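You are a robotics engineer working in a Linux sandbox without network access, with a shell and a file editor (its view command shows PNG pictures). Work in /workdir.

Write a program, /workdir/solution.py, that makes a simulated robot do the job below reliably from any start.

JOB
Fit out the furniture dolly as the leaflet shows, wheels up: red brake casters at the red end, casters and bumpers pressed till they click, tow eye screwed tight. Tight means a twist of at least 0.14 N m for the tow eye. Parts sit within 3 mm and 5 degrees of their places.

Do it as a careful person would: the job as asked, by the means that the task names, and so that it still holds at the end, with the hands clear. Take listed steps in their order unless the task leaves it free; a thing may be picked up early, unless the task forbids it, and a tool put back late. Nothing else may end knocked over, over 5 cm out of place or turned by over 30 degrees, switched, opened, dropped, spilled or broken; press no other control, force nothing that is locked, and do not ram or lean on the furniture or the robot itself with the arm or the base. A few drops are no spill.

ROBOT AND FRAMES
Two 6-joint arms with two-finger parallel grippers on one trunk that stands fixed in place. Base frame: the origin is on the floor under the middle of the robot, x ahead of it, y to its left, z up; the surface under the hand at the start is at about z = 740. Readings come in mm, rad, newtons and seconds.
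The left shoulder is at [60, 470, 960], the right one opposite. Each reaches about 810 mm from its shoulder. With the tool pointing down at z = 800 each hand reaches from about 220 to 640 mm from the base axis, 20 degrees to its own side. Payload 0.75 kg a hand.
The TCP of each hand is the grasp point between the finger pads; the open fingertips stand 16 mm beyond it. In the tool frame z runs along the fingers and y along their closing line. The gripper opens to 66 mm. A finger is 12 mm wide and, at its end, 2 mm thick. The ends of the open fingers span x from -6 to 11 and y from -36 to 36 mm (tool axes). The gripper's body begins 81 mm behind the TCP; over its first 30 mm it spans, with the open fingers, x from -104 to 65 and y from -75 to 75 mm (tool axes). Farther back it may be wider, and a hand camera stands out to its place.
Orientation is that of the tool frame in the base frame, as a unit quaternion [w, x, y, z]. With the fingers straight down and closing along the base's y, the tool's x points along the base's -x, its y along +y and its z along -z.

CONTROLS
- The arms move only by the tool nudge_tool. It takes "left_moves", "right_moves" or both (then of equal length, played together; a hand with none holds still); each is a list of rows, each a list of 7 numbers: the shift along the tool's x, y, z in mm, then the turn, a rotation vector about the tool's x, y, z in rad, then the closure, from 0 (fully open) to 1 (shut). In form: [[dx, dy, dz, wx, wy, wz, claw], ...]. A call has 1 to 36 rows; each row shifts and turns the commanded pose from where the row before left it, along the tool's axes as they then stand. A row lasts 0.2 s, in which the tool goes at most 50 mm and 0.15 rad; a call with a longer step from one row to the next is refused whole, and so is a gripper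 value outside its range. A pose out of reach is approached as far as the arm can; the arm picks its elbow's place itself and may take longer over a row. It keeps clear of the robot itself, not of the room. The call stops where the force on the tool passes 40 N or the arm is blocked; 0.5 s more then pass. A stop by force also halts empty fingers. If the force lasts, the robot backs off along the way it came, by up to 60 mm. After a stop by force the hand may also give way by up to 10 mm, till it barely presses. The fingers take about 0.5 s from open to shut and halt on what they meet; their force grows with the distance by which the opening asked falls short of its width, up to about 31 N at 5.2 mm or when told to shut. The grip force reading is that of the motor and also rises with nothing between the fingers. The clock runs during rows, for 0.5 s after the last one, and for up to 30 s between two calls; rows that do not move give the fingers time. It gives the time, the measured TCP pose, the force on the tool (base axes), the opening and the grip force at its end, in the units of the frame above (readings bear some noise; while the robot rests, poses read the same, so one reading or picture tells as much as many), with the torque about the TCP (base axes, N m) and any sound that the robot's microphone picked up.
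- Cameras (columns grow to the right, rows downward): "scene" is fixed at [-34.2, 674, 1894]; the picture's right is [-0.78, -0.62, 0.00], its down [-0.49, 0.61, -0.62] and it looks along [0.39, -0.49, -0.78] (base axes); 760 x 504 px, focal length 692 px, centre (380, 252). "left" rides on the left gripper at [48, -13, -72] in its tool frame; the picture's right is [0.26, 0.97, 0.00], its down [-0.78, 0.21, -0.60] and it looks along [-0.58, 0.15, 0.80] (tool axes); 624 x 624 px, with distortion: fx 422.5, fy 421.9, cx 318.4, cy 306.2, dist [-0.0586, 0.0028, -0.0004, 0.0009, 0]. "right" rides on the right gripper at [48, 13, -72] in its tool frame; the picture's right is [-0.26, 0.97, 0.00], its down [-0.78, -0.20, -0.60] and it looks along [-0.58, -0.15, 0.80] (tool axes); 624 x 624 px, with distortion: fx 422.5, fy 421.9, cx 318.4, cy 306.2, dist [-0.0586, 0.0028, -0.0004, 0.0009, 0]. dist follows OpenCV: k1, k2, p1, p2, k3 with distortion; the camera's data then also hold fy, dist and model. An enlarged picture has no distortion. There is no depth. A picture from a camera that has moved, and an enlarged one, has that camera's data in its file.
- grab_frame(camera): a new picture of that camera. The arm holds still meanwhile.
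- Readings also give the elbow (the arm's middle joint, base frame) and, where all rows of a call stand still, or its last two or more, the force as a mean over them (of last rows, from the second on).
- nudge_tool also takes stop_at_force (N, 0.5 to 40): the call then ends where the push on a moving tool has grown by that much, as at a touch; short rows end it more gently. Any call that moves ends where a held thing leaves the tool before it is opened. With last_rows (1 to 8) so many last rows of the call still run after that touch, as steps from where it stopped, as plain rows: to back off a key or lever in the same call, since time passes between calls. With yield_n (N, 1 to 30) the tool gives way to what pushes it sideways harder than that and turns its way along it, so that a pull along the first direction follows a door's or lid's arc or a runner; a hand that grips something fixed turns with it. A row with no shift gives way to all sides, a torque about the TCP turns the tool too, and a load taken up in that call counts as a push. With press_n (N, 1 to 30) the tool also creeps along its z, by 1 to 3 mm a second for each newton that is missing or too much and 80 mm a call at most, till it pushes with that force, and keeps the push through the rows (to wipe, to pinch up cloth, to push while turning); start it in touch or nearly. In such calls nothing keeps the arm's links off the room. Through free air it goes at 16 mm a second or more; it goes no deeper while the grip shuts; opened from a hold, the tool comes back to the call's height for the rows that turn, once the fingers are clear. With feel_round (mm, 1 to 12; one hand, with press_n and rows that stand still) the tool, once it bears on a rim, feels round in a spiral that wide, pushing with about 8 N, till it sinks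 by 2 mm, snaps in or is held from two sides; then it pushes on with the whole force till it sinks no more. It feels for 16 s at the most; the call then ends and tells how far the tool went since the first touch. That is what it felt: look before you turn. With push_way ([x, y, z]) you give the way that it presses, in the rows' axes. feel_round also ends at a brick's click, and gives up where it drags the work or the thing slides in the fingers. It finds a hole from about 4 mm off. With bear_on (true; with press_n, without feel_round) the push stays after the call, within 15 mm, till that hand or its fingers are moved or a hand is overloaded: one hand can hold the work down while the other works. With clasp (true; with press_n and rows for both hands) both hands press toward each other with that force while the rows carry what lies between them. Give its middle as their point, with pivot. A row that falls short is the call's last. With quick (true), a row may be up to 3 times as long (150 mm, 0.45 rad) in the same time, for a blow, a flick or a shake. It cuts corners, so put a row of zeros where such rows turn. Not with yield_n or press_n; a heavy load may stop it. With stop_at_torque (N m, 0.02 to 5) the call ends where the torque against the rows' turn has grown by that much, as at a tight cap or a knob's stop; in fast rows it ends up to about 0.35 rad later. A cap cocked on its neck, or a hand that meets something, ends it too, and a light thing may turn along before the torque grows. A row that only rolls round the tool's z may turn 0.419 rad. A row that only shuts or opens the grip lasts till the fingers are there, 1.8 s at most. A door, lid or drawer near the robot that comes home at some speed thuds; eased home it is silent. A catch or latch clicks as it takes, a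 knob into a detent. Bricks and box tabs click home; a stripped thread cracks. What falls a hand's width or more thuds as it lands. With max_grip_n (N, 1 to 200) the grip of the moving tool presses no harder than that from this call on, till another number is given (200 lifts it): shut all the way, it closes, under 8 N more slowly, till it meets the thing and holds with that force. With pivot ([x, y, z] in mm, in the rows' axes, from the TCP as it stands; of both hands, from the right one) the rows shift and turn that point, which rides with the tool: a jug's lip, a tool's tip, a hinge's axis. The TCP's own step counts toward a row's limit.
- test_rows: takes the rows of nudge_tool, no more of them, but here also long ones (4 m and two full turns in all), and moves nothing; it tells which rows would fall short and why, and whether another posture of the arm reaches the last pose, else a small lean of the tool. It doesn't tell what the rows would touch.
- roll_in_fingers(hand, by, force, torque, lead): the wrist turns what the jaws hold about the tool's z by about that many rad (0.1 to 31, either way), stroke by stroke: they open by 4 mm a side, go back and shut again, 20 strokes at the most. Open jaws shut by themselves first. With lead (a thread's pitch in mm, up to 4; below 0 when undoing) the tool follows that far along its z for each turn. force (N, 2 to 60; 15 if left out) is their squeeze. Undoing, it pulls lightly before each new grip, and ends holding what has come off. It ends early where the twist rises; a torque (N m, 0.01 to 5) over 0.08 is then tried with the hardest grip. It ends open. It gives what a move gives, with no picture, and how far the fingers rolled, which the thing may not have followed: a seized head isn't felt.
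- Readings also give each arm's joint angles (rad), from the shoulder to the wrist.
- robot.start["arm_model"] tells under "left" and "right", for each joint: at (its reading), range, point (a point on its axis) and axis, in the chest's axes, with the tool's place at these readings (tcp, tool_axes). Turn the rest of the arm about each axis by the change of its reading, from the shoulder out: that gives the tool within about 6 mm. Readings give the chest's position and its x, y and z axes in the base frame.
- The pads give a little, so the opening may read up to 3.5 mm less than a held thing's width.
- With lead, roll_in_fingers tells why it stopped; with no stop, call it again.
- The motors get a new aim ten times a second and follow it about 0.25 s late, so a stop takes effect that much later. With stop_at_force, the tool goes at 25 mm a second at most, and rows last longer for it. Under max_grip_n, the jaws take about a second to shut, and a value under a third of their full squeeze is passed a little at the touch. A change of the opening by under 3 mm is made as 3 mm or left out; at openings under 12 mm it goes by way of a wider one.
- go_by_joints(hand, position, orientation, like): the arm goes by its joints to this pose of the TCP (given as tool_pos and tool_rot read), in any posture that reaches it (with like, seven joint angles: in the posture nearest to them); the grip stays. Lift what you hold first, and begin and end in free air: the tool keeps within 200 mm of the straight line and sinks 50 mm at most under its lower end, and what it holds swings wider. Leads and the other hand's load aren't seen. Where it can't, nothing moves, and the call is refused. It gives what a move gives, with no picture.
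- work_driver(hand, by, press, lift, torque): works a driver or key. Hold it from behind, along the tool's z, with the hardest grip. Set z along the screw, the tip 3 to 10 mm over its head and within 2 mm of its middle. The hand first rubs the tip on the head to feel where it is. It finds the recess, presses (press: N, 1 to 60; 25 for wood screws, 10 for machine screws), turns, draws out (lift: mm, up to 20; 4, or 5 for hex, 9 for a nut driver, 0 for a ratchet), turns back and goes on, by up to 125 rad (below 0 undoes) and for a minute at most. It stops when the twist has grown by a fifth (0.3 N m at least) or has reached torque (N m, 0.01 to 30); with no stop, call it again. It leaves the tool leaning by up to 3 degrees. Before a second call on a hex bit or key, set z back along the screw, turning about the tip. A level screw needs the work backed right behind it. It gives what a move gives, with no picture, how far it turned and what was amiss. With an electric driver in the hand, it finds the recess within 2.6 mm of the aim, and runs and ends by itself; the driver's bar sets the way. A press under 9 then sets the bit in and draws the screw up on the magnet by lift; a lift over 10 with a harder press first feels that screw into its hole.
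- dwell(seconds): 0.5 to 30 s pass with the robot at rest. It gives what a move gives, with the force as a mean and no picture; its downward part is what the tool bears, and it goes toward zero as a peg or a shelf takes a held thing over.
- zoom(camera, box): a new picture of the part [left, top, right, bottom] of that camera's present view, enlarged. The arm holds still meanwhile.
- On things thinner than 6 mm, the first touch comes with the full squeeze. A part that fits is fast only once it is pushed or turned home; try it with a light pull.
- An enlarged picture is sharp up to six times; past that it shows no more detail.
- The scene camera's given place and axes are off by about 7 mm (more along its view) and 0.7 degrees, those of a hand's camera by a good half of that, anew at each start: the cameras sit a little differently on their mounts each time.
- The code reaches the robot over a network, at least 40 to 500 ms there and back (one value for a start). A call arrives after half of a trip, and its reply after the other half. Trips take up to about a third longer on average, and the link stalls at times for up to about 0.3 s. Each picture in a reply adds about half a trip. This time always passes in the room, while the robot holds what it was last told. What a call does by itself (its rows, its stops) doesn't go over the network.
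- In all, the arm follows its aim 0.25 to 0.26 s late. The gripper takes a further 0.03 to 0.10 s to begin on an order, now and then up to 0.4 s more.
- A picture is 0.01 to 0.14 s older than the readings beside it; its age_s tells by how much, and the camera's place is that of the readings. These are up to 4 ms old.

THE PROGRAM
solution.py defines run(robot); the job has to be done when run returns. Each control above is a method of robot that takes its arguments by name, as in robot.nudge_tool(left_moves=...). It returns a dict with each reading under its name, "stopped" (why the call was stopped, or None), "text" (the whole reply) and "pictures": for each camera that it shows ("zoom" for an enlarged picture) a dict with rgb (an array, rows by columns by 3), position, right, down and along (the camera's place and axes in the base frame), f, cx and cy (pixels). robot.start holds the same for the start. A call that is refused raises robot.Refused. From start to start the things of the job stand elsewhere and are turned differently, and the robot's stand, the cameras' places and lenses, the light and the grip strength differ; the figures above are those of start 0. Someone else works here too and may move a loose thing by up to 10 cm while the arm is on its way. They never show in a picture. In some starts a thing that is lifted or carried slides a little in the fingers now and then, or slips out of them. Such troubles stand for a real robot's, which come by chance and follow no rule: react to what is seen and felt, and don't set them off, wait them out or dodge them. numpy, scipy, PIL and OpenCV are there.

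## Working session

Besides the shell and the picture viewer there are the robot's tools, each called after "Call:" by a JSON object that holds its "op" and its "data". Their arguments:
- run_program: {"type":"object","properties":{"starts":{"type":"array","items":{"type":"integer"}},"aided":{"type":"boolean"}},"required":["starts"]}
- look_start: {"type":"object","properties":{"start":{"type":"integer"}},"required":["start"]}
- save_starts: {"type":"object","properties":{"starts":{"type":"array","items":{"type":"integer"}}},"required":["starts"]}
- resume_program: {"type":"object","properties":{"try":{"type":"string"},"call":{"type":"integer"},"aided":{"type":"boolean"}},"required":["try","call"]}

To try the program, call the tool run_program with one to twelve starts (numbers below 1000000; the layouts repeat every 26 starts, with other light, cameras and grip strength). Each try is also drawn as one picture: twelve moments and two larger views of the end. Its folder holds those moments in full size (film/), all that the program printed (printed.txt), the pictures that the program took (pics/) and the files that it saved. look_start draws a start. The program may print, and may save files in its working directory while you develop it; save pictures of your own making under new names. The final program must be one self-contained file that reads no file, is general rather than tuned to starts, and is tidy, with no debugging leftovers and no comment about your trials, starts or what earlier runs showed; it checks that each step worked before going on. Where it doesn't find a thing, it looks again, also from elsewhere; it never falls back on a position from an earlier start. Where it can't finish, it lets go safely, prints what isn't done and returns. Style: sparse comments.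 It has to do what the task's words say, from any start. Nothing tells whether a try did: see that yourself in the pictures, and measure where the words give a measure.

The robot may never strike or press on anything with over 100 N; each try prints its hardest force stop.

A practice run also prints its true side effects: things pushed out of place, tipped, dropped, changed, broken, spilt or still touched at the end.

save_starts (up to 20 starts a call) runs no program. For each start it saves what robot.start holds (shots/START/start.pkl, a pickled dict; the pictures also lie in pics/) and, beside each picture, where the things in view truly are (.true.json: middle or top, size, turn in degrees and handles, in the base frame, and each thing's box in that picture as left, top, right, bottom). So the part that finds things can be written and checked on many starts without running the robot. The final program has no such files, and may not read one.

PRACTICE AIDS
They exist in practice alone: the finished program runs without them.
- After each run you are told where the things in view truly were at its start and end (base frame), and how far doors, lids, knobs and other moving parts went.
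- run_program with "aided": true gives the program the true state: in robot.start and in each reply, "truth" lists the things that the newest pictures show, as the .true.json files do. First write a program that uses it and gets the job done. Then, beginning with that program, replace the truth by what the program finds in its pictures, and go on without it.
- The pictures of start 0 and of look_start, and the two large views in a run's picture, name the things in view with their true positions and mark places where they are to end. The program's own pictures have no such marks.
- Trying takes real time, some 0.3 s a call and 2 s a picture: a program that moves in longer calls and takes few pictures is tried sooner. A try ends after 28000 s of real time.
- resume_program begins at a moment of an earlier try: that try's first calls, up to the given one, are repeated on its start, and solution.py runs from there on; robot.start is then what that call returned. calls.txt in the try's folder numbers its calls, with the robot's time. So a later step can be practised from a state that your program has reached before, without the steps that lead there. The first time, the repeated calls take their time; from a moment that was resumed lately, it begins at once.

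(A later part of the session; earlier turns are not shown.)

```bash
cd /workdir; cat src/f_*.py src/g_*.py
```

```text
# ---------------------------------------------------------------- finding things in a picture

def resting(kind, down):
    """The pose in which a thing rests on a level with this direction of its own pointing down."""
    R = swing(unit(down), -EZ) if unit(down)[2] < 0.999 else turn(EX * math.pi)
    corners = np.concatenate([solid.corners for solid in SHAPES[kind]]) @ R.T
    return Pose(-EZ * corners[:, 2].min(), R)


class Looks:
    """How a kind of thing is sought: the colour and size of its telling patch, and the ways it may rest."""

    def __init__(self, kind, paint, patch, size, period, step, downs):
        self.paint, self.patch, self.size = PAINT_INDEX[paint], vec(*patch), size
        self.stances = [resting(kind, down) for down in downs]
        self.period, self.step = period * DEG, step * DEG
        self.corners = np.concatenate([solid.corners for solid in SHAPES[kind]])

    def yaws(self, stance):
        period = self.period if abs(stance.R[2, 2]) > 0.99 else 2 * math.pi
        return np.arange(0, period - 1e-6, self.step)


CASTERS = ("brake caster", "plain caster")
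CASTER_DOWNS = [-EZ, (0, 1, 0.045), (0, -1, 0.045)]
LOOKS = {"frame": Looks("frame", "wood", (0, 0, RAIL_TOP), 260, 360, 6, [-EZ]),
         "bushing block": Looks("bushing block", "block", (0, 0, BLOCK_TOP), 110, 360, 10, [-EZ]),
         "caster block": Looks("caster block", "block", (0, 0, BLOCK_TOP), 110, 180, 10, [-EZ]),
         "tray": Looks("tray", "tray", (0, 0, 28), 100, 180, 15, [-EZ]),
         "brake caster": Looks("brake caster", "red", AXLE, 36, 360, 20, CASTER_DOWNS),
         "plain caster": Looks("plain caster", "hub", AXLE, 30, 360, 15, CASTER_DOWNS),
         "bumper": Looks("bumper", "black", (0, 0, 13), 40, 180, 15, [-EZ, EZ, EX, EY]),
         "bushing": Looks("bushing", "white", (0, 0, 5), 22, 20, 20, [-EZ, (1, 0, -0.2), EZ]),
         "eye": Looks("eye", "steel", (0, 0, 15), 30, 180, 15, [(0, 1, 0.17)])}
TONE_SPREAD = np.array([{"table": (0.2, 0.03, 0.03), "red": (0.25, 0.17, 0.05), "yellow": (0.15, 0.07, 0.13),
                         "hole": (0.45, 0.1, 0.12), "bore": (0.55, 0.04, 0.04), "void": (0.5, 0.07, 0.05),
                         "steel": (0.6, 0.08, 0.07), "brass": (0.3, 0.1, 0.1), "hub": (0.25, 0.04, 0.035),
                         "grey": (0.17, 0.022, 0.022), "tray": (0.3, 0.025, 0.025)}.get(name, (0.19, 0.04, 0.04)) for name in PAINT])


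def tones(rgb):
    light = rgb.mean(-1, keepdims=True) + 10
    return np.concatenate([np.log(light / 150), -np.diff(rgb, axis=-1) / light], -1)


def pixel_grid(low, high, step):
    return np.stack(np.meshgrid(np.arange(low[0], high[0], step), np.arange(low[1], high[1], step)), -1)


def gleam(picture, pose, play):
    """Shift the eye by up to `play` mm to where the picture shows its lights and darks best; gives the match and the pose."""
    def detail(image):
        return np.clip(cv2.GaussianBlur(image, (0, 0), 0.7) - cv2.GaussianBlur(image, (0, 0), 3), -0.25, 0.25).astype(np.float32)

    centre = pose @ LOOKS["eye"].patch
    scale = picture.f[0] / max(norm(centre - picture.pose.p), 60)
    outline, step = picture.project(pose @ LOOKS["eye"].corners), max(scale, 0.8)
    low, high, reach = outline.min(0) - 3 * step, outline.max(0) + 4 * step, math.ceil(play * scale / step)
    wide = pixel_grid(low - reach * step, high + reach * step, step)
    rays = unit(picture.rays(wide[reach:-reach, reach:-reach])) @ picture.pose.R.T
    depth, _, normal = cast([(SHAPES["eye"], pose)], picture.pose.p, rays.reshape(-1, 3))
    body = np.isfinite(depth).reshape(rays.shape[:2])
    model = body * np.interp(rebound(rays, normal.reshape(rays.shape)), (-0.2, 0.8), (-0.4, 0.4))
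    seen = detail(np.log(picture.colours(wide, 0.7 if step < 2 else 1.2)[..., 2] + 30)) * picture.shows(wide)
    near = ndimage.binary_dilation(body, iterations=2).astype(np.float32)
    match = cv2.matchTemplate(seen, detail(model) * near, cv2.TM_CCORR)
    match /= np.sqrt(np.abs(cv2.matchTemplate(seen * seen + 4e-4, near, cv2.TM_CCORR)) * np.sum(detail(model) ** 2 * near) + 1e-6)
    shift = (np.array(np.unravel_index(match.argmax(), match.shape)[::-1]) - reach) * step
    return match.max(), pose.moved(picture.on_level(picture.project(centre) + shift, centre[2]) - centre)


def find_eye(picture, guesses, play, others, cov=None):
    """The best fit of the eye near any of the guessed poses, by its gleam and its edges."""
    match, pose = max((gleam(picture, guess, play) for guess in guesses), key=lambda find: find[0])
    fit = refine(picture, SHAPES["eye"], pose, spread((1.2, 1.2, 1), 2, 5) if cov is None else cov, others, reaches=(5, 4, 3, 2.5))
    return Fit(fit.pose, fit.information, match + fit.score / 3, fit.count / max(fit.score, 0.1))


class Evidence:
    """A picture set against the things already known; what they leave unexplained speaks for a new one."""
    STEP = 2

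    def __init__(self, picture, known, even=True):
        self.picture, self.known = picture, known
        self.pixels = pixel_grid((0, 0), picture.size, self.STEP)
        rays = unit(picture.rays(self.pixels)) @ picture.pose.R.T
        depth, paint, normal = (a.reshape(rays.shape[:2] + a.shape[1:]) for a in cast(known, picture.pose.p, rays.reshape(-1, 3)))
        self.usable = picture.shows(self.pixels, 1) & (rays[..., 2] < -0.1)
        self.bare = np.isinf(depth) & self.usable
        self.depth = ndimage.maximum_filter(depth, 3)
        rgb, ground = picture.colours(self.pixels), picture.on_level(self.pixels, TABLE)
        plain = self.bare & (np.ptp(rgb, axis=2) < 0.15 * rgb.mean(2)) & (rgb.mean(2) > 70)
        plain &= (np.abs(ground[..., 0] - 480) < 170) & (np.abs(ground[..., 1]) < 400)
        self.light = np.median(rgb[plain], 0) / 140 if plain.sum() > 500 else np.ones(3)
        self.tones = tones(rgb / self.light)
        if even:
            table = self.bare & (np.abs(self.tones[..., 1:]).max(2) < 0.07) & (np.abs(self.tones[..., 0] + 0.15) < 0.45)
            weight, level = (ndimage.gaussian_filter(a.astype(np.float32), 18) for a in (table, table * self.tones[..., 0]))
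            self.tones[..., 0] -= level / (weight + 0.05)
        self.unexplained = np.minimum(self.misfit(paint, normal), 5.5)
        for shift in ((2, 0), (-2, 0), (0, 2), (0, -2)):
            near = self.misfit(np.roll(paint, shift, (0, 1)), np.roll(normal, shift, (0, 1)))
            self.unexplained = np.minimum(self.unexplained, near + 1)

    def misfit(self, paint, normal, at=np.s_[:]):
        """Negative log likelihood of the picture's tones for a paint; shade is likelier than glare."""
        width = TONE_SPREAD[paint]
        miss = (self.tones[at] - tones(np.minimum(shaded(paint, normal), 250 / self.light))) / width
        miss[..., 0] *= np.where((miss[..., 0] > 0) & (paint == PAINT_INDEX["table"]), 1.7, 1)
        return np.sum(miss * miss, -1) / 2 + np.where(paint == PAINT_INDEX["steel"], 2.0, 0.5 * (paint != PAINT_INDEX["table"]))

    def gain(self, paint, normal, at=np.s_[:]):
        return np.clip((self.unexplained[at] - np.minimum(self.misfit(paint, normal, at), 6.2)) / 3, -1, 1) * self.usable[at]

    def explain(self, kind, pose):
        self.usable &= ~outline_mask(self.picture, [(SHAPES[kind], pose)], 1)[::self.STEP, ::self.STEP]

    def seeds(self, looks, inside, count):
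        """Pixels where a patch of the telling colour is, within the area asked for."""
        points = self.picture.on_level(self.pixels, TABLE + 25)
        allowed = inside(points) & self.usable
        if not allowed.any():
            return []
        scale = self.picture.f[0] / np.median(np.linalg.norm(points[allowed] - self.picture.pose.p, axis=1))
        size = max(3, int(looks.size * scale / self.STEP))
        patch = ndimage.gaussian_filter(np.maximum(self.gain(looks.paint, EZ), 0), size / 3.5) * allowed
        familiar, usable = (ndimage.uniform_filter(a.astype(np.float32), size + int(110 * scale / self.STEP))
                            for a in ((self.unexplained < 4) & self.usable, self.usable))
        patch *= np.clip(familiar / (usable + 0.01) * 3 - 0.5, 0, 1) if looks.size < 200 else 1
        peaks = np.flatnonzero((patch == ndimage.maximum_filter(patch, size)) & (patch > 0.12))
        return self.pixels.reshape(-1, 2)[peaks[np.argsort(-patch.flat[peaks])][:count]]

    def match(self, kind, pose, play):
        """Shift a thing by up to `play` mm to where its colours explain the most; gives the merit and the pose."""
        picture, looks = self.picture, LOOKS[kind]
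        outline = picture.project(pose @ looks.corners)
        low, high = outline.min(0), outline.max(0)
        step = max(math.sqrt(np.prod(high - low)) / (36 if kind == "frame" else 20), 1)
        pixels = pixel_grid(low - 2 * step, high + 2.5 * step, step)
        depth, paint, normal = cast([(SHAPES[kind], pose)], picture.pose.p, unit(picture.rays(pixels.reshape(-1, 2))) @ picture.pose.R.T)
        body = np.isfinite(depth).reshape(pixels.shape[:2])
        rim = (ndimage.binary_dilation(body, iterations=2) & ~body).ravel()
        body, pixels = body.ravel(), pixels.reshape(-1, 2)
        anchor = pose @ looks.patch
        scale = picture.f[0] / norm(anchor - picture.pose.p)
        if body.sum() < 20:
            return -1.0, pose

        def cells(chosen, shifts):
            at = np.rint((pixels[chosen] + shifts[:, None]) / self.STEP).astype(int)
            return np.clip(at[..., 1], 0, self.bare.shape[0] - 1), np.clip(at[..., 0], 0, self.bare.shape[1] - 1)

        shift = np.zeros(2)
        for reach in (play * scale, play * scale / 3.5):
            shifts = shift + pixel_grid((-3, -3), (4, 4), 1).reshape(-1, 2) * reach / 3
            at = cells(body, shifts)
            merit = (self.gain(paint[body], normal[body], at) * (self.depth[at] > depth[body] - 8)).sum(1)
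            merit -= np.maximum(self.gain(looks.paint, EZ, cells(rim, shifts)), 0).sum(1)
            shift = shifts[merit.argmax()]
        area = (step / scale) ** 2
        return merit.max() * area, pose.moved(picture.on_level(picture.project(anchor) + shift, anchor[2]) - anchor)

    def trace(self, kind, pose, play):
        """The same by a thing's edges, for those as grey as the table."""
        picture, anchor = self.picture, pose @ LOOKS[kind].patch
        sight = anchor - picture.pose.p
        for score, R in slide(picture, SHAPES[kind], pose, play * picture.f[0] / norm(sight), self.known, points=70):
            return score, pose.moved(picture.on_level(picture.project(picture.pose.p + R @ sight), anchor[2]) - anchor)
        return -1.0, pose

    def best_of(self, kind, guesses, play):
        """The pose among the guesses that both colours and edges bear out best."""
        if kind == "eye":
            fits = [find_eye(self.picture, guesses, play, self.known)]
        else:
            place = self.trace if kind == "plain caster" else self.match
            ranked, fits = sorted((place(kind, guess, play) for guess in guesses), key=lambda match: -match[0]), []
            for k, (merit, pose) in enumerate(ranked):
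                alike = sum(np.allclose(pose.R[2], other.R[2], atol=0.1) for _, other in ranked[:k])
                if merit > max(0.75 * ranked[0][0], 0) and alike < 2 + (k < 3):
                    fits.append(refine(self.picture, SHAPES[kind], pose, spread((8, 8, 1.5), 1, 10), self.known))
        for fit in fits:
            fit.merit = self.match(kind, fit.pose, 1.5)[0]
            fit.rank = math.sqrt(max(fit.merit, 0)) * fit.score ** 2
        return max(fits, key=lambda fit: fit.rank, default=Fit(guesses[0]))

    def search(self, kind, inside, count, holes=(), level=lambda point: TABLE):
        """Fits of a kind of thing: upright in the given holes, and resting wherever its colour shows."""
        picture, looks = self.picture, LOOKS[kind]
        fits = [self.best_of(kind, [Pose(hole, turn(EZ * yaw)) for yaw in looks.yaws(Pose())], 5)
                for hole in holes if picture.shows(picture.project(hole), 12)]
        for seed in self.seeds(looks, inside, count):
            for support in {TABLE, float(level(picture.on_level(seed, TABLE + RAIL_TOP + 12)))}:
                guesses = []
                for stance in looks.stances[kind in CASTERS and support > TABLE:]:
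                    spot = picture.on_level(seed, support + (stance @ looks.patch)[2])
                    guesses += [Pose(spot, turn(EZ * yaw) @ stance.R) @ Pose(-looks.patch) for yaw in looks.yaws(stance)]
                fit = self.best_of(kind, guesses, 0.25 * looks.size + 15)
                fits += [fit] * bool(abs(level(fit.pose.p) - support) < 20)
        return [fit for fit in fits if fit.rank > 0 and inside(fit.pose.p)]


# ---------------------------------------------------------------- what stands on the table

FIXTURES = ("bushing block", "caster block", "tray")
PARTS = ("brake caster", "plain caster", "bumper", "bushing", "eye")
WANTED = {"bushing block": 1, "caster block": 1, "tray": 1, "brake caster": 2, "plain caster": 2, "bumper": 2, "bushing": 4, "eye": 1}
FULL_MERIT = {"frame": 12000, "bushing block": 3000, "caster block": 2000, "tray": 6000, "brake caster": 700,
              "plain caster": 500, "bumper": 1500, "bushing": 300, "eye": 150}
FULL_SCORE = {"frame": 0.7, "caster block": 0.7, "tray": 0.7, "brake caster": 0.85, "plain caster": 0.85, "eye": 0.85}
CELL, MAP_LOW, MAP_HIGH = 3.0, vec(90, -720), vec(870, 690)
MAP = np.stack(np.meshgrid(*[np.arange(a, b, CELL) for a, b in zip(MAP_LOW, MAP_HIGH)], indexing="ij"), -1)
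MAP_POINTS = np.dstack([MAP, np.full(MAP.shape[:2], TABLE)])


def cells_of(points):
    at = np.clip(np.rint((points[..., :2] - MAP_LOW) / CELL).astype(int), 0, np.subtract(MAP.shape[:2], 1))
    return at[..., 0], at[..., 1]


def heights_of(scene):
    heights = np.full(MAP.shape[:2], TABLE, np.float32)
    tops = [pose @ solid.corners for solids, pose in scene for solid in solids]
    for corners in sorted(tops, key=lambda corners: corners[:, 2].max()):
        outline = cv2.convexHull(np.stack(cells_of(corners)[::-1], 1).astype(np.int32))
        cv2.fillConvexPoly(heights, outline, float(max(corners[:, 2].max(), TABLE)))
    return heights


def widened(heights, radius):
    size = 2 * round(radius / CELL) + 1
    return cv2.dilate(heights, cv2.getStructuringElement(cv2.MORPH_ELLIPSE, (size, size)))


def room_from(blocked):
    return ndimage.distance_transform_edt(~blocked) * CELL


def quality(kind, fit):
    return fit.score / FULL_SCORE.get(kind, 1) * min(fit.merit / FULL_MERIT[kind], 1)


class Thing:
    """A block or a part. One that sits on the frame keeps its pose in the frame's axes."""

    def __init__(self, kind, pose):
        self.kind, self.fitted, self.failed = kind, False, []
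        self.place(pose)

    def place(self, pose, body=None):
        self.local, self.body = pose, body

    @property
    def pose(self):
        return self.body.frame @ self.local if self.body else self.local

    @property
    def middle(self):
        corners = LOOKS[self.kind].corners
        return self.pose @ ((corners.min(0) + corners.max(0)) / 2)


class World:
    def __init__(self, body):
        self.body, self.things, self.first_yaw = body, [], body.frame.yaw
        self.front, self.left, self.refuted = 240.0, 520.0, []
        self.clear = np.zeros(MAP.shape[:2], bool)
        self.beyond, self.leeway = np.zeros(MAP.shape[:2]), np.inf

    def of(self, *kinds):
        return [thing for thing in self.things if thing.kind in kinds]

    def loose(self, *kinds):
        return [thing for thing in self.of(*kinds) if not thing.fitted]

    def missing(self, kinds=PARTS):
        return [kind for kind in kinds if len(self.of(kind)) < WANTED[kind]]

    def scene(self, without=None, near=None):
        things = [thing for thing in self.things if thing is not without
                  and (near is None or norm((thing.middle - near)[:2]) < 190)]
        return [(SHAPES["frame"], self.body.frame)] + [(SHAPES[thing.kind], thing.pose) for thing in things]

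    def inside(self, points):
        right = min([thing.pose.p[1] - 230 for thing in self.of("caster block")], default=-560)
        x, y = points[..., 0], points[..., 1]
        return (x > self.front - 15) & (x < 790) & (y > right) & (y < self.left + 15) & (self.beyond[cells_of(points)] < self.leeway)

    def holes(self, kind, without=None):
        """The free holes in which this kind of part can stand."""
        holes = []
        if kind in (*CASTERS, "eye"):
            holes += [block.pose @ hole for block in self.of("caster block") for hole in CASTER_HOLES]
        if kind == "bushing":
            holes += [self.body.frame @ socket for socket in SOCKETS]
            holes += [block.pose @ hole for block in self.of("bushing block") for hole in BUSHING_HOLES]
        if kind == "eye":
            holes += [self.body.frame @ INSERT] + [block.pose @ EYE_HOLE for block in self.of("bushing block")]
        taken = [thing.pose.p for thing in self.things if thing is not without and thing.kind not in FIXTURES]
        return [hole for hole in holes if all(norm(hole - point) > 20 for point in taken)]

    def in_hole(self, thing, pose):
        return tilt_of(pose.R) < 20 * DEG and any(norm(pose.p - hole) < 7 for hole in self.holes(thing.kind, thing))

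    def block_under(self, point):
        for block in self.of(*FIXTURES[:2]):
            if np.all(np.abs(block.pose.inv() @ point - EZ * BLOCK_TOP) < (50, 68, 6)):
                return block

    def settle(self, thing, pose):
        """Note where a loose thing is. On the frame it goes along with it, and a block takes along what stands in it."""
        for part in self.loose(*PARTS) if thing.kind in FIXTURES else ():
            if self.block_under(part.pose.p) is thing:
                part.place(pose @ thing.pose.inv() @ part.pose)
        local = self.body.frame.inv() @ pose
        carried = abs(local.p[0]) < 165 and abs(local.p[1]) < 112 and (local @ LOOKS[thing.kind].corners)[:, 2].min() > 6
        thing.place(*((local, self.body) if carried else (pose,)))

    def level(self):
        """A function for the height of what a part could rest on at a point."""
        heights = heights_of(self.scene()[:1] + [(SHAPES[block.kind], block.pose) for block in self.of(*FIXTURES)])
        return lambda point: heights[cells_of(point)]

    def candidates(self, pictures, kinds):
        """Fits of the missing things of these kinds, each with the evidence that it came from."""
        found, level = [], self.level()
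        for picture in pictures if self.missing(kinds) else ():
            evidence = Evidence(picture, self.scene(), even="tray" not in kinds)
            for kind in self.missing(kinds):
                count, holes = WANTED[kind] - len(self.of(kind)) + 3, self.holes(kind)
                fits = evidence.search(kind, self.inside, count, holes, level if kind in PARTS else lambda point: TABLE)
                for fit in fits:
                    if norm(fit.pose.p - picture.pose.p) > 400 and any(kind == k and norm(fit.pose.p - p) < 20 for k, p in self.refuted):
                        continue
                    upright = tilt_of(fit.pose.R) < 20 * DEG
                    odds = 1.0 if upright != (kind in CASTERS) else 0.6 if kind == "eye" else 0.85
                    odds = 1.15 if upright and any(norm(fit.pose.p - hole) < 7 for hole in holes) else odds
                    found.append((odds, kind, fit, evidence))
        return found

    def take_in(self, found, bar):
        """Accept candidates, the surest first; what one explains no longer counts for another."""
        while found:
            found.sort(key=lambda find: find[0] * quality(find[1], find[2]))
            odds, kind, fit, evidence = found[-1]
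            if odds * quality(kind, fit) < bar:
                break
            found.pop()
            thing, rivals = Thing(kind, fit.pose), self.of(*FIXTURES if kind in FIXTURES else PARTS)
            if self.missing([kind]) and all(norm(thing.middle - other.middle) > (70 if kind in FIXTURES else 20) for other in rivals):
                self.settle(thing, fit.pose)
                self.things.append(thing)
                for seen in {find[3] for find in found}:
                    seen.explain(kind, fit.pose)
                for _, other, rival, seen in found:
                    if norm(rival.pose.p - fit.pose.p) < 150:
                        rival.merit = min(rival.merit, seen.match(other, rival.pose, 1.5)[0])

    def map_table(self, pictures):
        """Find the table's front and left edges, where it is seen to be bare, and where the job's area ends."""
        taken = heights_of(self.scene()) > TABLE
        xs, ys = MAP[taken].T
        fronts, lefts, unshaded, clear = [], [], room_from(taken) > 20, np.zeros_like(taken)
        for picture in pictures:
            evidence = Evidence(picture, self.scene())
            pixels = picture.project(MAP_POINTS)
            seen = picture.shows(pixels) & ((picture.pose.inv() @ MAP_POINTS)[..., 2] > 50)
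            seen &= sample(evidence.bare.astype(np.float32), pixels / evidence.STEP) > 0.99
            clear |= seen & (sample(evidence.unexplained.astype(np.float32), pixels / evidence.STEP) < 2.5)
            tone = np.where((seen & unshaded)[..., None], tones(picture.colours(pixels)) * (1, 2.5, 2.5), np.nan)
            rows, columns = MAP[:, 0, 0], MAP[0, :, 1]
            fronts += first_edge(tone[rows < xs.min() + 15][::-1][:, np.abs(columns) < 420], rows[rows < xs.min() + 15][::-1])
            lefts += first_edge(tone[(rows > xs.min()) & (rows < 760)][:, columns > ys.max() - 15].swapaxes(0, 1),
                                columns[columns > ys.max() - 15])
            picture.blurs.clear()
        self.front = sorted(fronts)[len(fronts) // 2] if fronts else xs.min() - 10
        self.left = sorted(lefts)[(len(lefts) - 1) // 2] if lefts else ys.max() + 10
        # Behind and to the right of the job's things stand the leaflet and other work.
        outline = np.concatenate([MAP[taken], [(MAP_LOW[0], ys.min() - 30), (MAP_LOW[0], MAP_HIGH[1]), (xs.max() - 30, MAP_HIGH[1])]])
        area = np.zeros(MAP.shape[:2], np.uint8)
        cv2.fillConvexPoly(area, cv2.convexHull(np.stack(cells_of(outline)[::-1], 1).astype(np.int32)), 1)
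        self.beyond = room_from(area > 0)
        self.clear = (ndimage.binary_closing(clear, iterations=2) | ndimage.binary_dilation(taken, iterations=5))
        self.clear &= (MAP[..., 0] > self.front) & (MAP[..., 1] < self.left) & (self.beyond < 10)

    def backdrop(self):
        return (TABLE + np.clip(2.2 * (self.beyond - 18), 0, 190)).astype(np.float32)

    def heights(self, without=None):
        return np.maximum(heights_of(self.scene(without)), self.backdrop())

    def on_table(self, thing, stances=None, avoid=False, count=16, arms=None):
        """Poses of a part at bare places on the table, spread out, those that the arms reach best first."""
        if stances is None:
            stances = [LOOKS[thing.kind].stances[(1 if thing.pose.R[2, 1] < 0 else 2) if thing.kind in CASTERS else 0]]
        turned = []
        for stance in stances:
            corners = stance @ LOOKS[thing.kind].corners
            period = LOOKS[thing.kind].period / DEG if abs(stance.R[2, 2]) > 0.99 else 360
            turned += [flat(0, 0, yaw * DEG, 0) @ stance.moved(-(corners.min(0) + corners.max(0)) / 2 * (1, 1, 0)) for yaw in np.arange(0, period, 30)]
        outlines = np.array([pose @ part_points(thing.kind) for pose in turned])
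        room = room_from(~self.clear | (heights_of(self.scene(thing)) > TABLE) | avoid)
        points = MAP_POINTS[::3, ::3][room[::3, ::3] > 30]
        far = np.max([np.linalg.norm(points - arm.shoulder, axis=1) for arm in arms or self.body.arms.values()], 0)
        spots, poses = [], []
        for point in points[np.argsort(np.maximum(far, 480) - 2 * np.minimum(room[cells_of(points)], 65))]:
            if len(spots) < count and all(norm(point - spot) > 30 + 4 * len(spots) for spot in spots):
                fitting = np.flatnonzero(room[cells_of(outlines + point)].min(1) > 16)
                spots += [point] * bool(len(fitting))
                poses += [turned[k].moved(point) for k in fitting]
        return poses

    def rests(self, thing, goal):
        """Poses in which a part may be set down on its way."""
        holes = [hole for hole in self.holes(thing.kind, thing) if min(norm(hole - goal), norm(hole - self.body.frame @ INSERT)) > 20]
        poses = [pose for hole in holes for pose in spun(Pose(hole), 30, {"bushing": 1, "eye": 180}.get(thing.kind, 360))]
        if thing.kind in CASTERS:
            others = [other.pose @ AXLE for other in self.loose(*CASTERS) if other is not thing]
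            poses = [pose for pose in poses if all(norm(pose @ AXLE - axle) > 60 for axle in others)]
            return poses + (self.on_table(thing, count=8) if tilt_of(thing.pose.R) > 60 * DEG else [])
        if thing.kind == "eye":
            return poses
        poses += self.on_table(thing)
        if thing.kind == "bumper" and tilt_of(thing.pose.R) > 120 * DEG:
            poses += self.on_table(thing, LOOKS["bumper"].stances[3:], count=5)
        return poses


def first_edge(tone, places):
    """The first place at which the tone changes along the whole of a line, as a list of one or none."""
    change = tone[3:] - tone[:-3]
    strength = [norm(np.median(line[np.isfinite(line[:, 0])], 0)) if np.isfinite(line[:, 0]).sum() > 0.4 * len(line) else -1 for line in change]
    for k in range(2, len(strength) - 1):
        if strength[k] > 0.05 and strength[k] >= strength[k + 1] and 0 <= strength[k - 2] < strength[k]:
            return [(places[k] + places[k + 3]) / 2]
    return []
```

```bash
cd /workdir; cat src/h_*.py
```

```text
# ---------------------------------------------------------------- ways to hold a part and to bring it to its place

PINCH = vec(3, 0, 11)                      # where the fingertips hold a part, in the tool's axes
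GAPE = 24.0                                # how much wider than a part the fingers open for it
RELAY, HANDOVER, TOO_HARD = 3.0, 4.0, 40.0
OTHER = {"left": "right", "right": "left"}
SIDE = {"left": 1, "right": -1}


def stacked(poses):
    return np.array([pose.R for pose in poses]), np.array([pose.p for pose in poses])


def composed(outer, inner):
    """Every pose of one stack applied to every pose of another."""
    (Ra, pa), (Rb, pb) = outer, inner
    return Ra[:, None] @ Rb, pa[:, None] + pb @ np.swapaxes(Ra, 1, 2)


def spun(pose, step=20, period=360):
    return [pose.turned(turn(EZ * angle * DEG)) for angle in range(0, period, step)]


def sprinkled(solids, spacing):
    ends = np.concatenate([solid.ends for solid in solids])
    points = np.concatenate([np.linspace(a, b, 2 + int(norm(b - a) / spacing)) for a, b in ends])
    return points[np.unique(np.round(points / (0.4 * spacing)), axis=0, return_index=True)[1]]


@functools.lru_cache(None)
def part_points(kind):
    return sprinkled(SHAPES[kind], 20)


@functools.lru_cache(None)
def hand_points(opening):
    return sprinkled(finger_shapes(opening), 16), sprinkled(carriage_shapes(opening) + PALM, 32)


class Grip:
    """The tool's pose in the axes of the part that it holds."""

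    def __init__(self, tool, width, cost=0.0, mounts=0, swivels=False, gape=None):
        """`mounts` is the greatest lean of the hand, in degrees, at which this grip may fit the part."""
        self.tool, self.width, self.cost, self.mounts, self.swivels = tool, width, cost, mounts, swivels
        self.gape = gape or min(round(width + GAPE), OPENING)
        lean = math.atan2(-tool.R[2, 0], -tool.R[2, 2]) / DEG
        # The camera sees a part's tip best when it is on the lower side of a leaning hand.
        self.mount_cost = max(15 - lean, 0) / 35 + (max(abs(lean) - 30, 0) / 14) ** 2 if -tool.R[2, 2] > math.cos(mounts * DEG) else np.inf

    def slid(self, tool):
        return Grip(tool, self.width, self.cost, self.mounts, self.swivels, self.gape)

    def narrowed(self):
        return Grip(self.tool, self.width, self.cost + 1.5, self.mounts, self.swivels, round(self.width + 11))


def pinches(centre, closing, approach, angles, width, cost=0.0, pinch=PINCH, **uses):
    grips = []
    for angle, y in itertools.product(angles, (closing, -closing)):
        z = turn(closing * angle * DEG) @ approach
        R = np.stack([np.cross(y, z), y, z], 1)
        grips.append(Grip(Pose(centre - R @ pinch, R), width, cost, **uses))
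    return grips


def both_ways(*angles):
    return sorted({sign * angle for angle in angles for sign in (1, -1)})


ROUND = [turn(EZ * angle * DEG) @ EX for angle in range(0, 180, 20)]
CASTER_GRIPS = (pinches(vec(2, 0, 24), EY, -EZ, both_ways(0, 15, 28, 38, 46, 54), 25.3, mounts=62)
                + pinches(AXLE, EY, -EZ, (0, 20, 35, 50, 65), 25.3, 0.5)
                + pinches(vec(0, 0, -11), EX, EZ, both_ways(45, 60, 75), 9.0, 0.5)
                + pinches(vec(0, 0, -15), EX, EZ, both_ways(90), 9.0, 0.8)
                + [grip for angle in (-30, 0, 30) for grip in pinches(AXLE, turn(EY * angle * DEG) @ EX, turn(EY * angle * DEG) @ EZ,
                                                                      both_ways(55, 90, 110, 130), 49.0, 1.0, swivels=True)])
GRIPS = {"plain caster": CASTER_GRIPS, "brake caster": CASTER_GRIPS,
         "bushing": [grip for way in ROUND for grip in pinches(vec(0, 0, 6), way, -EZ, both_ways(0, 18, 30, 42, 52), 26.5, mounts=62)
                     + pinches(vec(0, 0, 5), way, -EZ, both_ways(90, 135), 26.5, 1.0)],
         "bumper": (pinches(vec(0, 0, 15), EX, -EZ, both_ways(0, 15, 28, 38, 46, 54), 33.0, mounts=62)
                    + pinches(vec(0, 0, 13), EX, -EZ, both_ways(135), 33.0, 1.0)
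                    + pinches(vec(0, 0, 13), EZ, EX, both_ways(0, 45, 135) + [180], 25.0, 1.0)),
         "eye": (pinches(vec(0, 0, RING), EX, -EZ, [0], 33.2, pinch=vec(1, 0, 9.5), mounts=10)
                 + pinches(vec(0, 0, RING), EX, -EZ, both_ways(18, 34, 50), 33.2, 0.5))}


class Relief:
    """The heights of all that a hand must keep clear of."""

    def __init__(self, heights):
        self.heights = heights
        # For the fingers, then for the hand's body: heights widened by a margin, and the cost of dipping into them.
        self.levels = [[(heights - 3, np.inf), (widened(heights, 3) - 3, 2.0), (widened(heights, 9) - 3, 0.5)],
                       [(widened(heights, 6) + 3, np.inf), (widened(heights, 9) + 9, 2.0), (widened(heights, 18) + 16, 0.5)]]

    def crowding(self, R, p, groups):
        cost = np.zeros(len(p))
        for points, levels in zip(groups, self.levels):
            at = (R.reshape(-1, 3) @ points.T).reshape(len(p), 3, -1).swapaxes(1, 2) + p[:, None]
            cells = cells_of(at)
            cost += np.max([np.where((at[..., 2] < heights[cells]).any(1), price, 0) for heights, price in levels], 0)
        return cost

    def cost(self, arm, poses, grips, lift=35):
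        """How awkward each grip is at each pose of a part, and a little above it."""
        R, p = composed(stacked(poses), stacked([grip.tool for grip in grips]))
        cost = np.maximum(arm.strain(R, p), arm.strain(R, p + lift * EZ) - 0.5) + [grip.cost for grip in grips]
        cost[np.outer([abs(pose.R[2, 1]) < 0.95 for pose in poses], [grip.swivels for grip in grips])] = np.inf
        gapes = np.array([grip.gape for grip in grips])
        for gape in set(gapes):
            tried = np.isfinite(cost) & (gapes == gape)
            if tried.any():
                cost[tried] += self.crowding(R[tried], p[tried], hand_points(gape))
        return cost


def clashes(grips, others):
    """The cost of two hands holding one part at once, for each pair of grips, as they come and go."""
    def reaching(held, coming):
        clouds = [grip.tool @ np.concatenate([np.concatenate(hand_points(opening)) - back * EZ for opening, back in
                                              ((round(grip.width), 0), (grip.gape, 0), (grip.gape, 25))]) for grip in coming]
        starts, cloud = np.cumsum([0] + [len(points) for points in clouds[:-1]]), np.concatenate(clouds)
        room = []
        for grip in held:
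            points = grip.tool.inv() @ cloud
            gaps = [solid.distance(points) * (1 if k < 2 else 0.45) for k, solid in enumerate(hand_shapes(grip.width))]
            room.append(np.minimum.reduceat(np.min(gaps, 0), starts))
        return np.array(room)

    room = np.minimum(reaching(grips, others), reaching(others, grips).T)
    return np.where(room > 5, np.maximum(11 - room, 0) / 3, np.inf)


@functools.lru_cache(None)
def caster_clashes(grips):
    """A caster held by its wheel swings, so it is neither given nor taken that way."""
    firm = [[k for k, grip in enumerate(some) if not grip.swivels] for some in (grips, CASTER_GRIPS)]
    cost = np.full((len(grips), len(CASTER_GRIPS)), np.inf)
    if firm[0]:
        cost[np.ix_(*firm)] = clashes([grips[k] for k in firm[0]], [CASTER_GRIPS[k] for k in firm[1]])
    return cost


MEETING_TURNS = Rotation.random(900, random_state=1).as_matrix()


class Route:
    """The cheapest way of a part to any of some poses: at once, set down to be taken anew, or from hand to hand."""

    def __init__(self, world, thing, goals, mounting=True, holding=None):
        self.world, self.thing, self.goals, self.arms = world, thing, goals, world.body.arms
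        self.relief = Relief(world.heights(thing))
        self.grips = GRIPS[thing.kind] + [holding] * bool(holding)
        extra = np.array([grip.mount_cost if mounting else 0 for grip in self.grips])
        self.direct = {hand: self.relief.cost(arm, goals, self.grips) + extra for hand, arm in self.arms.items()}
        self.to_go = {hand: self.direct[hand].min(0) for hand in HANDS}
        self.rests, self.meetings = [], []

    def widen(self, cost):
        """Take in the ways by a resting place or the other hand, unless the direct one is cheap enough."""
        if cost < RELAY or self.rests or self.meetings:
            return self
        self.rests = self.world.rests(self.thing, self.goals[0].p)
        if self.rests:
            self.resting = {hand: self.relief.cost(arm, self.rests, self.grips) for hand, arm in self.arms.items()}
        if self.thing.kind in CASTERS:
            self.meetings = [Pose((self.world.front + 95, 0, TABLE + 150), R) for R in MEETING_TURNS]
            pointing = composed(stacked(self.meetings), stacked([grip.tool for grip in self.grips]))[0][..., 1, 2]
            self.meeting = {hand: self.relief.cost(arm, self.meetings, self.grips) + 8 * np.maximum(SIDE[hand] * pointing + 0.2, 0)
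                            for hand, arm in self.arms.items()}
            self.clash = caster_clashes(tuple(CASTER_GRIPS))
            if len(self.grips) > len(CASTER_GRIPS):
                self.clash = np.pad(np.vstack([self.clash, caster_clashes((self.grips[-1],))]), ((0, 0), (0, 1)), constant_values=np.inf)
        for _ in range(3):
            self.to_go = {hand: np.min([cost.min(0) for cost in self.ways(hand).values()], 0) for hand in HANDS}
        return self

    def ways(self, hand):
        """For each kind of next step, the whole cost by the part's next pose and the grip held now."""
        ways, usual = {"goal": self.direct[hand]}, slice(len(GRIPS[self.thing.kind]))
        if self.rests:
            onward = np.min([(self.resting[taker] + self.to_go[taker])[:, usual].min(1) for taker in HANDS], 0)
            ways["rest"] = self.resting[hand] + onward[:, None] + RELAY
        if self.meetings:
            onward = self.meeting[OTHER[hand]] + self.to_go[OTHER[hand]]
            ways["hand over"] = self.meeting[hand] + HANDOVER + np.stack(
                [(onward[:, np.isfinite(row)] + row[np.isfinite(row)]).min(1, initial=np.inf) for row in self.clash], 1)
        return ways

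    def first(self):
        """The cost from where the part lies, with the hand and grip to take it by."""
        return self.widen(self.taking()[0]).taking()

    def taking(self):
        grips = self.grips + [grip.narrowed() for grip in self.grips]
        costs = np.array([self.relief.cost(self.arms[hand], [self.thing.pose], grips)[0] + np.tile(self.to_go[hand], 2) for hand in HANDS])
        for hand, tool in self.thing.failed:
            costs[HANDS.index(hand)] += [2.5 * (norm(rotvec(tool.T @ self.thing.pose.R @ grip.tool.R)) < 0.3) for grip in grips]
        hand, grip = np.unravel_index(costs.argmin(), costs.shape)
        return costs.min(), HANDS[hand], grips[grip]

    def next(self, hand):
        """The cost from the grip held now, the step to take, the part's pose at it and the other hand's grip."""
        self.widen(self.direct[hand][:, -1].min())
        step, costs = min(((step, costs[:, -1]) for step, costs in self.ways(hand).items()), key=lambda way: way[1].min())
        k, taken = costs.argmin(), None
        if step == "hand over":
            taken = self.grips[(self.meeting[OTHER[hand]][k] + self.to_go[OTHER[hand]] + self.clash[-1]).argmin()]
        return costs[k], step, {"goal": self.goals, "rest": self.rests, "hand over": self.meetings}[step][k], taken


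# ---------------------------------------------------------------- the places on the frame, and moving the frame into reach

class Seat:
    def __init__(self, kind, point, name):
        self.kind, self.point, self.name, self.thing = kind, point, name, None
        self.poses = spun(Pose(point), 180 if kind == "bumper" else 20)

    def goals(self, frame):
        return [frame @ pose for pose in self.poses]


class Hole:
    """A pose for a part in the frame or a block, which goes along with what is learnt of them."""

    def __init__(self, world, pose):
        self.body, self.block = world.body, world.block_under(pose.p)
        self.local = self.carrier.inv() @ pose

    @property
    def carrier(self):
        return flat(*self.block.pose.p[:2], self.block.pose.yaw, self.block.pose.p[2]) if self.block else self.body.frame

    @property
    def pose(self):
        return self.carrier @ self.local


def leaflet_steps():
    """The seats to fill, step by step."""
    ends = {-1: "plain", 1: "red"}
    return [[Seat("bumper", vec(PIN_X * end, 0, BAR_TOP), f"the bumper at the {ends[end]} end") for end in ends],
            [Seat("eye", INSERT, "the tow eye")],
            [Seat("bushing", socket, f"a bushing at the {ends[np.sign(socket[0])]} end") for socket in SOCKETS],
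            *[[Seat(kind, socket + FLANGE * EZ, f"a {kind} at the {ends[end]} end") for socket in SOCKETS if socket[0] * end > 0]
              for end, kind in ((-1, "plain caster"), (1, "brake caster"))]]


def reach_cost(arm, seat, frames):
    """How hard it is for an arm to fill a seat at each pose of the frame, with nothing in the way."""
    grips = [grip for grip in GRIPS[seat.kind] if np.isfinite(grip.mount_cost)]
    if seat.kind == "bumper":
        R, p = composed(frames, stacked([Pose(seat.point) @ grip.tool for grip in grips]))
        return (arm.strain(R, p + 20 * EZ) + [grip.mount_cost for grip in grips]).min(1)
    radii = np.arange(200.0, 900.0, 10)
    grips = [grip for grip in grips if abs(grip.tool.R[0, 1]) > 0.99] if seat.kind == "bushing" else grips
    poses = [flat(*(arm.shoulder[:2] + (r, 0)), yaw, TABLE + seat.point[2] + 20) for r in radii for yaw in np.arange(4) * math.pi / 2]
    cost = arm.strain(*composed(stacked(poses), stacked([grip.tool for grip in grips]))) + [grip.mount_cost for grip in grips]
    places = frames[1] + frames[0] @ seat.point
    table = np.minimum(cost.reshape(len(radii), -1).min(1), TOO_HARD)
    return np.interp(np.linalg.norm((places - arm.shoulder)[:, :2], axis=1), radii, table)


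RAIL_GRIPS = [grip for x in range(-105, 106, 35) for y in (-82.5, 82.5)
              for grip in pinches(vec(x, y, RAIL_TOP - 8), EY, -EZ, both_ways(0, 16, 32, 44), 54.0, 0.5 * (abs(x) > 80))]
FOOTPRINT = vec(170, 110)


def frame_stack(places):
    return turns(EZ, places[..., 2]), np.concatenate([places[..., :2], np.full(places.shape[:-1] + (1,), TABLE)], -1)


def room_beside(places, points):
    """How far points lie outside the frame at each of its places (x, y, yaw)."""
    R, p = frame_stack(places)
    local = (points - p[..., None, :2]) @ R[..., :2, :2]
    return (np.abs(local) - FOOTPRINT).max(-1).min(-1)


def borne(world, frames, point):
    """Whether the table is right under this point of the frame."""
    return (frames[1] + frames[0] @ point)[..., 0] > world.front + 12


class Shift:
    """A slide of the frame along a path, the parts that lie in its way and the hands' grips on its rails."""

    def __init__(self, path, in_the_way):
        self.path, self.in_the_way, self.grips = [flat(*place) for place in path], in_the_way, {}

    def swept(self):
        return widened(heights_of([([box(*zip(-FOOTPRINT, FOOTPRINT), (0, 1), "wood")], pose) for pose in self.path]), 12) > TABLE

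    def find_grips(self, world):
        scene = [(SHAPES[thing.kind], thing.pose) for thing in world.things if not thing.body and thing not in self.in_the_way]
        around = Relief(np.maximum(heights_of(scene), world.backdrop()))
        carried = Relief(heights_of(world.scene()[:1] + [(SHAPES[thing.kind], thing.pose) for thing in world.things if thing.body]))
        carried.levels[0] = [(heights - 20 * (heights < TABLE + RAIL_TOP), price) for heights, price in carried.levels[0]]
        costs = {hand: np.maximum(around.cost(arm, self.path[::3], RAIL_GRIPS).max(0), carried.cost(arm, self.path[:1], RAIL_GRIPS)[0])
                 for hand, arm in world.body.arms.items()}
        options = {hand: [k for k in np.argsort(costs[hand])[:30] if costs[hand][k] < 6] for hand in HANDS}
        if not all(options.values()):
            return np.inf
        left, right = ([RAIL_GRIPS[k] for k in options[hand]] for hand in HANDS)
        apart = np.array([[(self.path[0].R @ (a.tool @ PINCH - b.tool @ PINCH)) for b in right] for a in left])
        total = costs["left"][options["left"], None] + costs["right"][options["right"]] + clashes(left, right) * 3
        total += np.where(apart[..., 1] > 100, np.maximum(200 - np.linalg.norm(apart, axis=2), 0) / 40, np.inf)
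        a, b = np.unravel_index(total.argmin(), total.shape)
        self.grips = {"left": left[a], "right": right[b]}
        return total.min()


def shifts_for(world, seat, later):
    """Slides of the frame that bring a seat into reach, and the later ones too if may be; the best first."""
    here, arms = world.body.state[Body.SLOTS["frame"]], world.body.arms
    moves = np.array(list(itertools.product(np.arange(-225, 81, 15), np.arange(-180, 181, 15), np.arange(-42, 43, 7) * DEG)))
    places = here + moves
    frames = frame_stack(places)
    margin = 35 * np.abs(np.sin(places[:, 2]))
    steady = np.all([borne(world, (frames[0], frames[1] - margin[:, None] * EX), vec(x, 0, 0)) for x in (-100, 100)], 0)
    keep = steady & borne(world, frames, seat.point) & (places[:, 0] < max(here[0] + 1, 480))
    moves, places = moves[keep], places[keep]
    frames = frame_stack(places)

    def need(seat):
        parts = [thing.pose.p for thing in world.loose(seat.kind)]
        price, reach = (TOO_HARD, 640) if seat.kind == "eye" else (RELAY, 740)
        detour = {hand: price * all(norm(point - arm.shoulder) > reach for point in parts) for hand, arm in arms.items()}
        cost = np.min([reach_cost(arm, seat, frames) + detour[hand] for hand, arm in arms.items()], 0)
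        return np.where(borne(world, frames, seat.point), cost, np.inf)

    cost = 1.5 * need(seat) + sum(np.minimum(need(other), 9) * (0.7 if other.kind in ("bumper", "eye") else 0.35) for other in later)
    cost += np.linalg.norm(moves * (1, 1, 200), axis=1) / 120 + 4 * (np.abs(wrap(places[:, 2] - world.first_yaw)) > 28.5 * DEG)
    keep = np.argsort(cost)[:2500]
    keep = keep[cost[keep] < 2 * TOO_HARD]
    # The frame goes straight, or first toward the robot and then sideways and round.
    share = np.linspace(0, 1, 7)[:, None]
    legs = np.array([np.tile(share, 3), np.clip(np.hstack([2 * share, 2 * share - 1, 2 * share - 1]), 0, 1)])
    paths = (here + moves[keep, None, None] * legs).reshape(-1, len(share), 3)
    cost = (cost[keep, None] + (0, 0.3)).ravel()
    blocking = {}
    for thing in world.things:
        if not thing.body and norm(thing.pose.p[:2] - here[:2]) < 520:
            points = (thing.pose @ part_points(thing.kind))[:, :2]
            points = points if thing.kind in FIXTURES else points[ConvexHull(points).vertices]
            room = room_beside(paths, points)
            blocking[thing] = room.min(1) < min(10, room[0, 0] - 1)
            cost += np.where(blocking[thing], RELAY if thing.kind in ("bushing", "bumper") else np.inf, 0)
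    offered = []
    for k in np.argsort(cost):
        if np.isfinite(cost[k]) and all(norm((paths[k, -1] - place) * (1, 1, 200)) > 32 for place in offered):
            offered.append(paths[k, -1])
            yield Shift(paths[k], [thing for thing in blocking if blocking[thing][k]])
```

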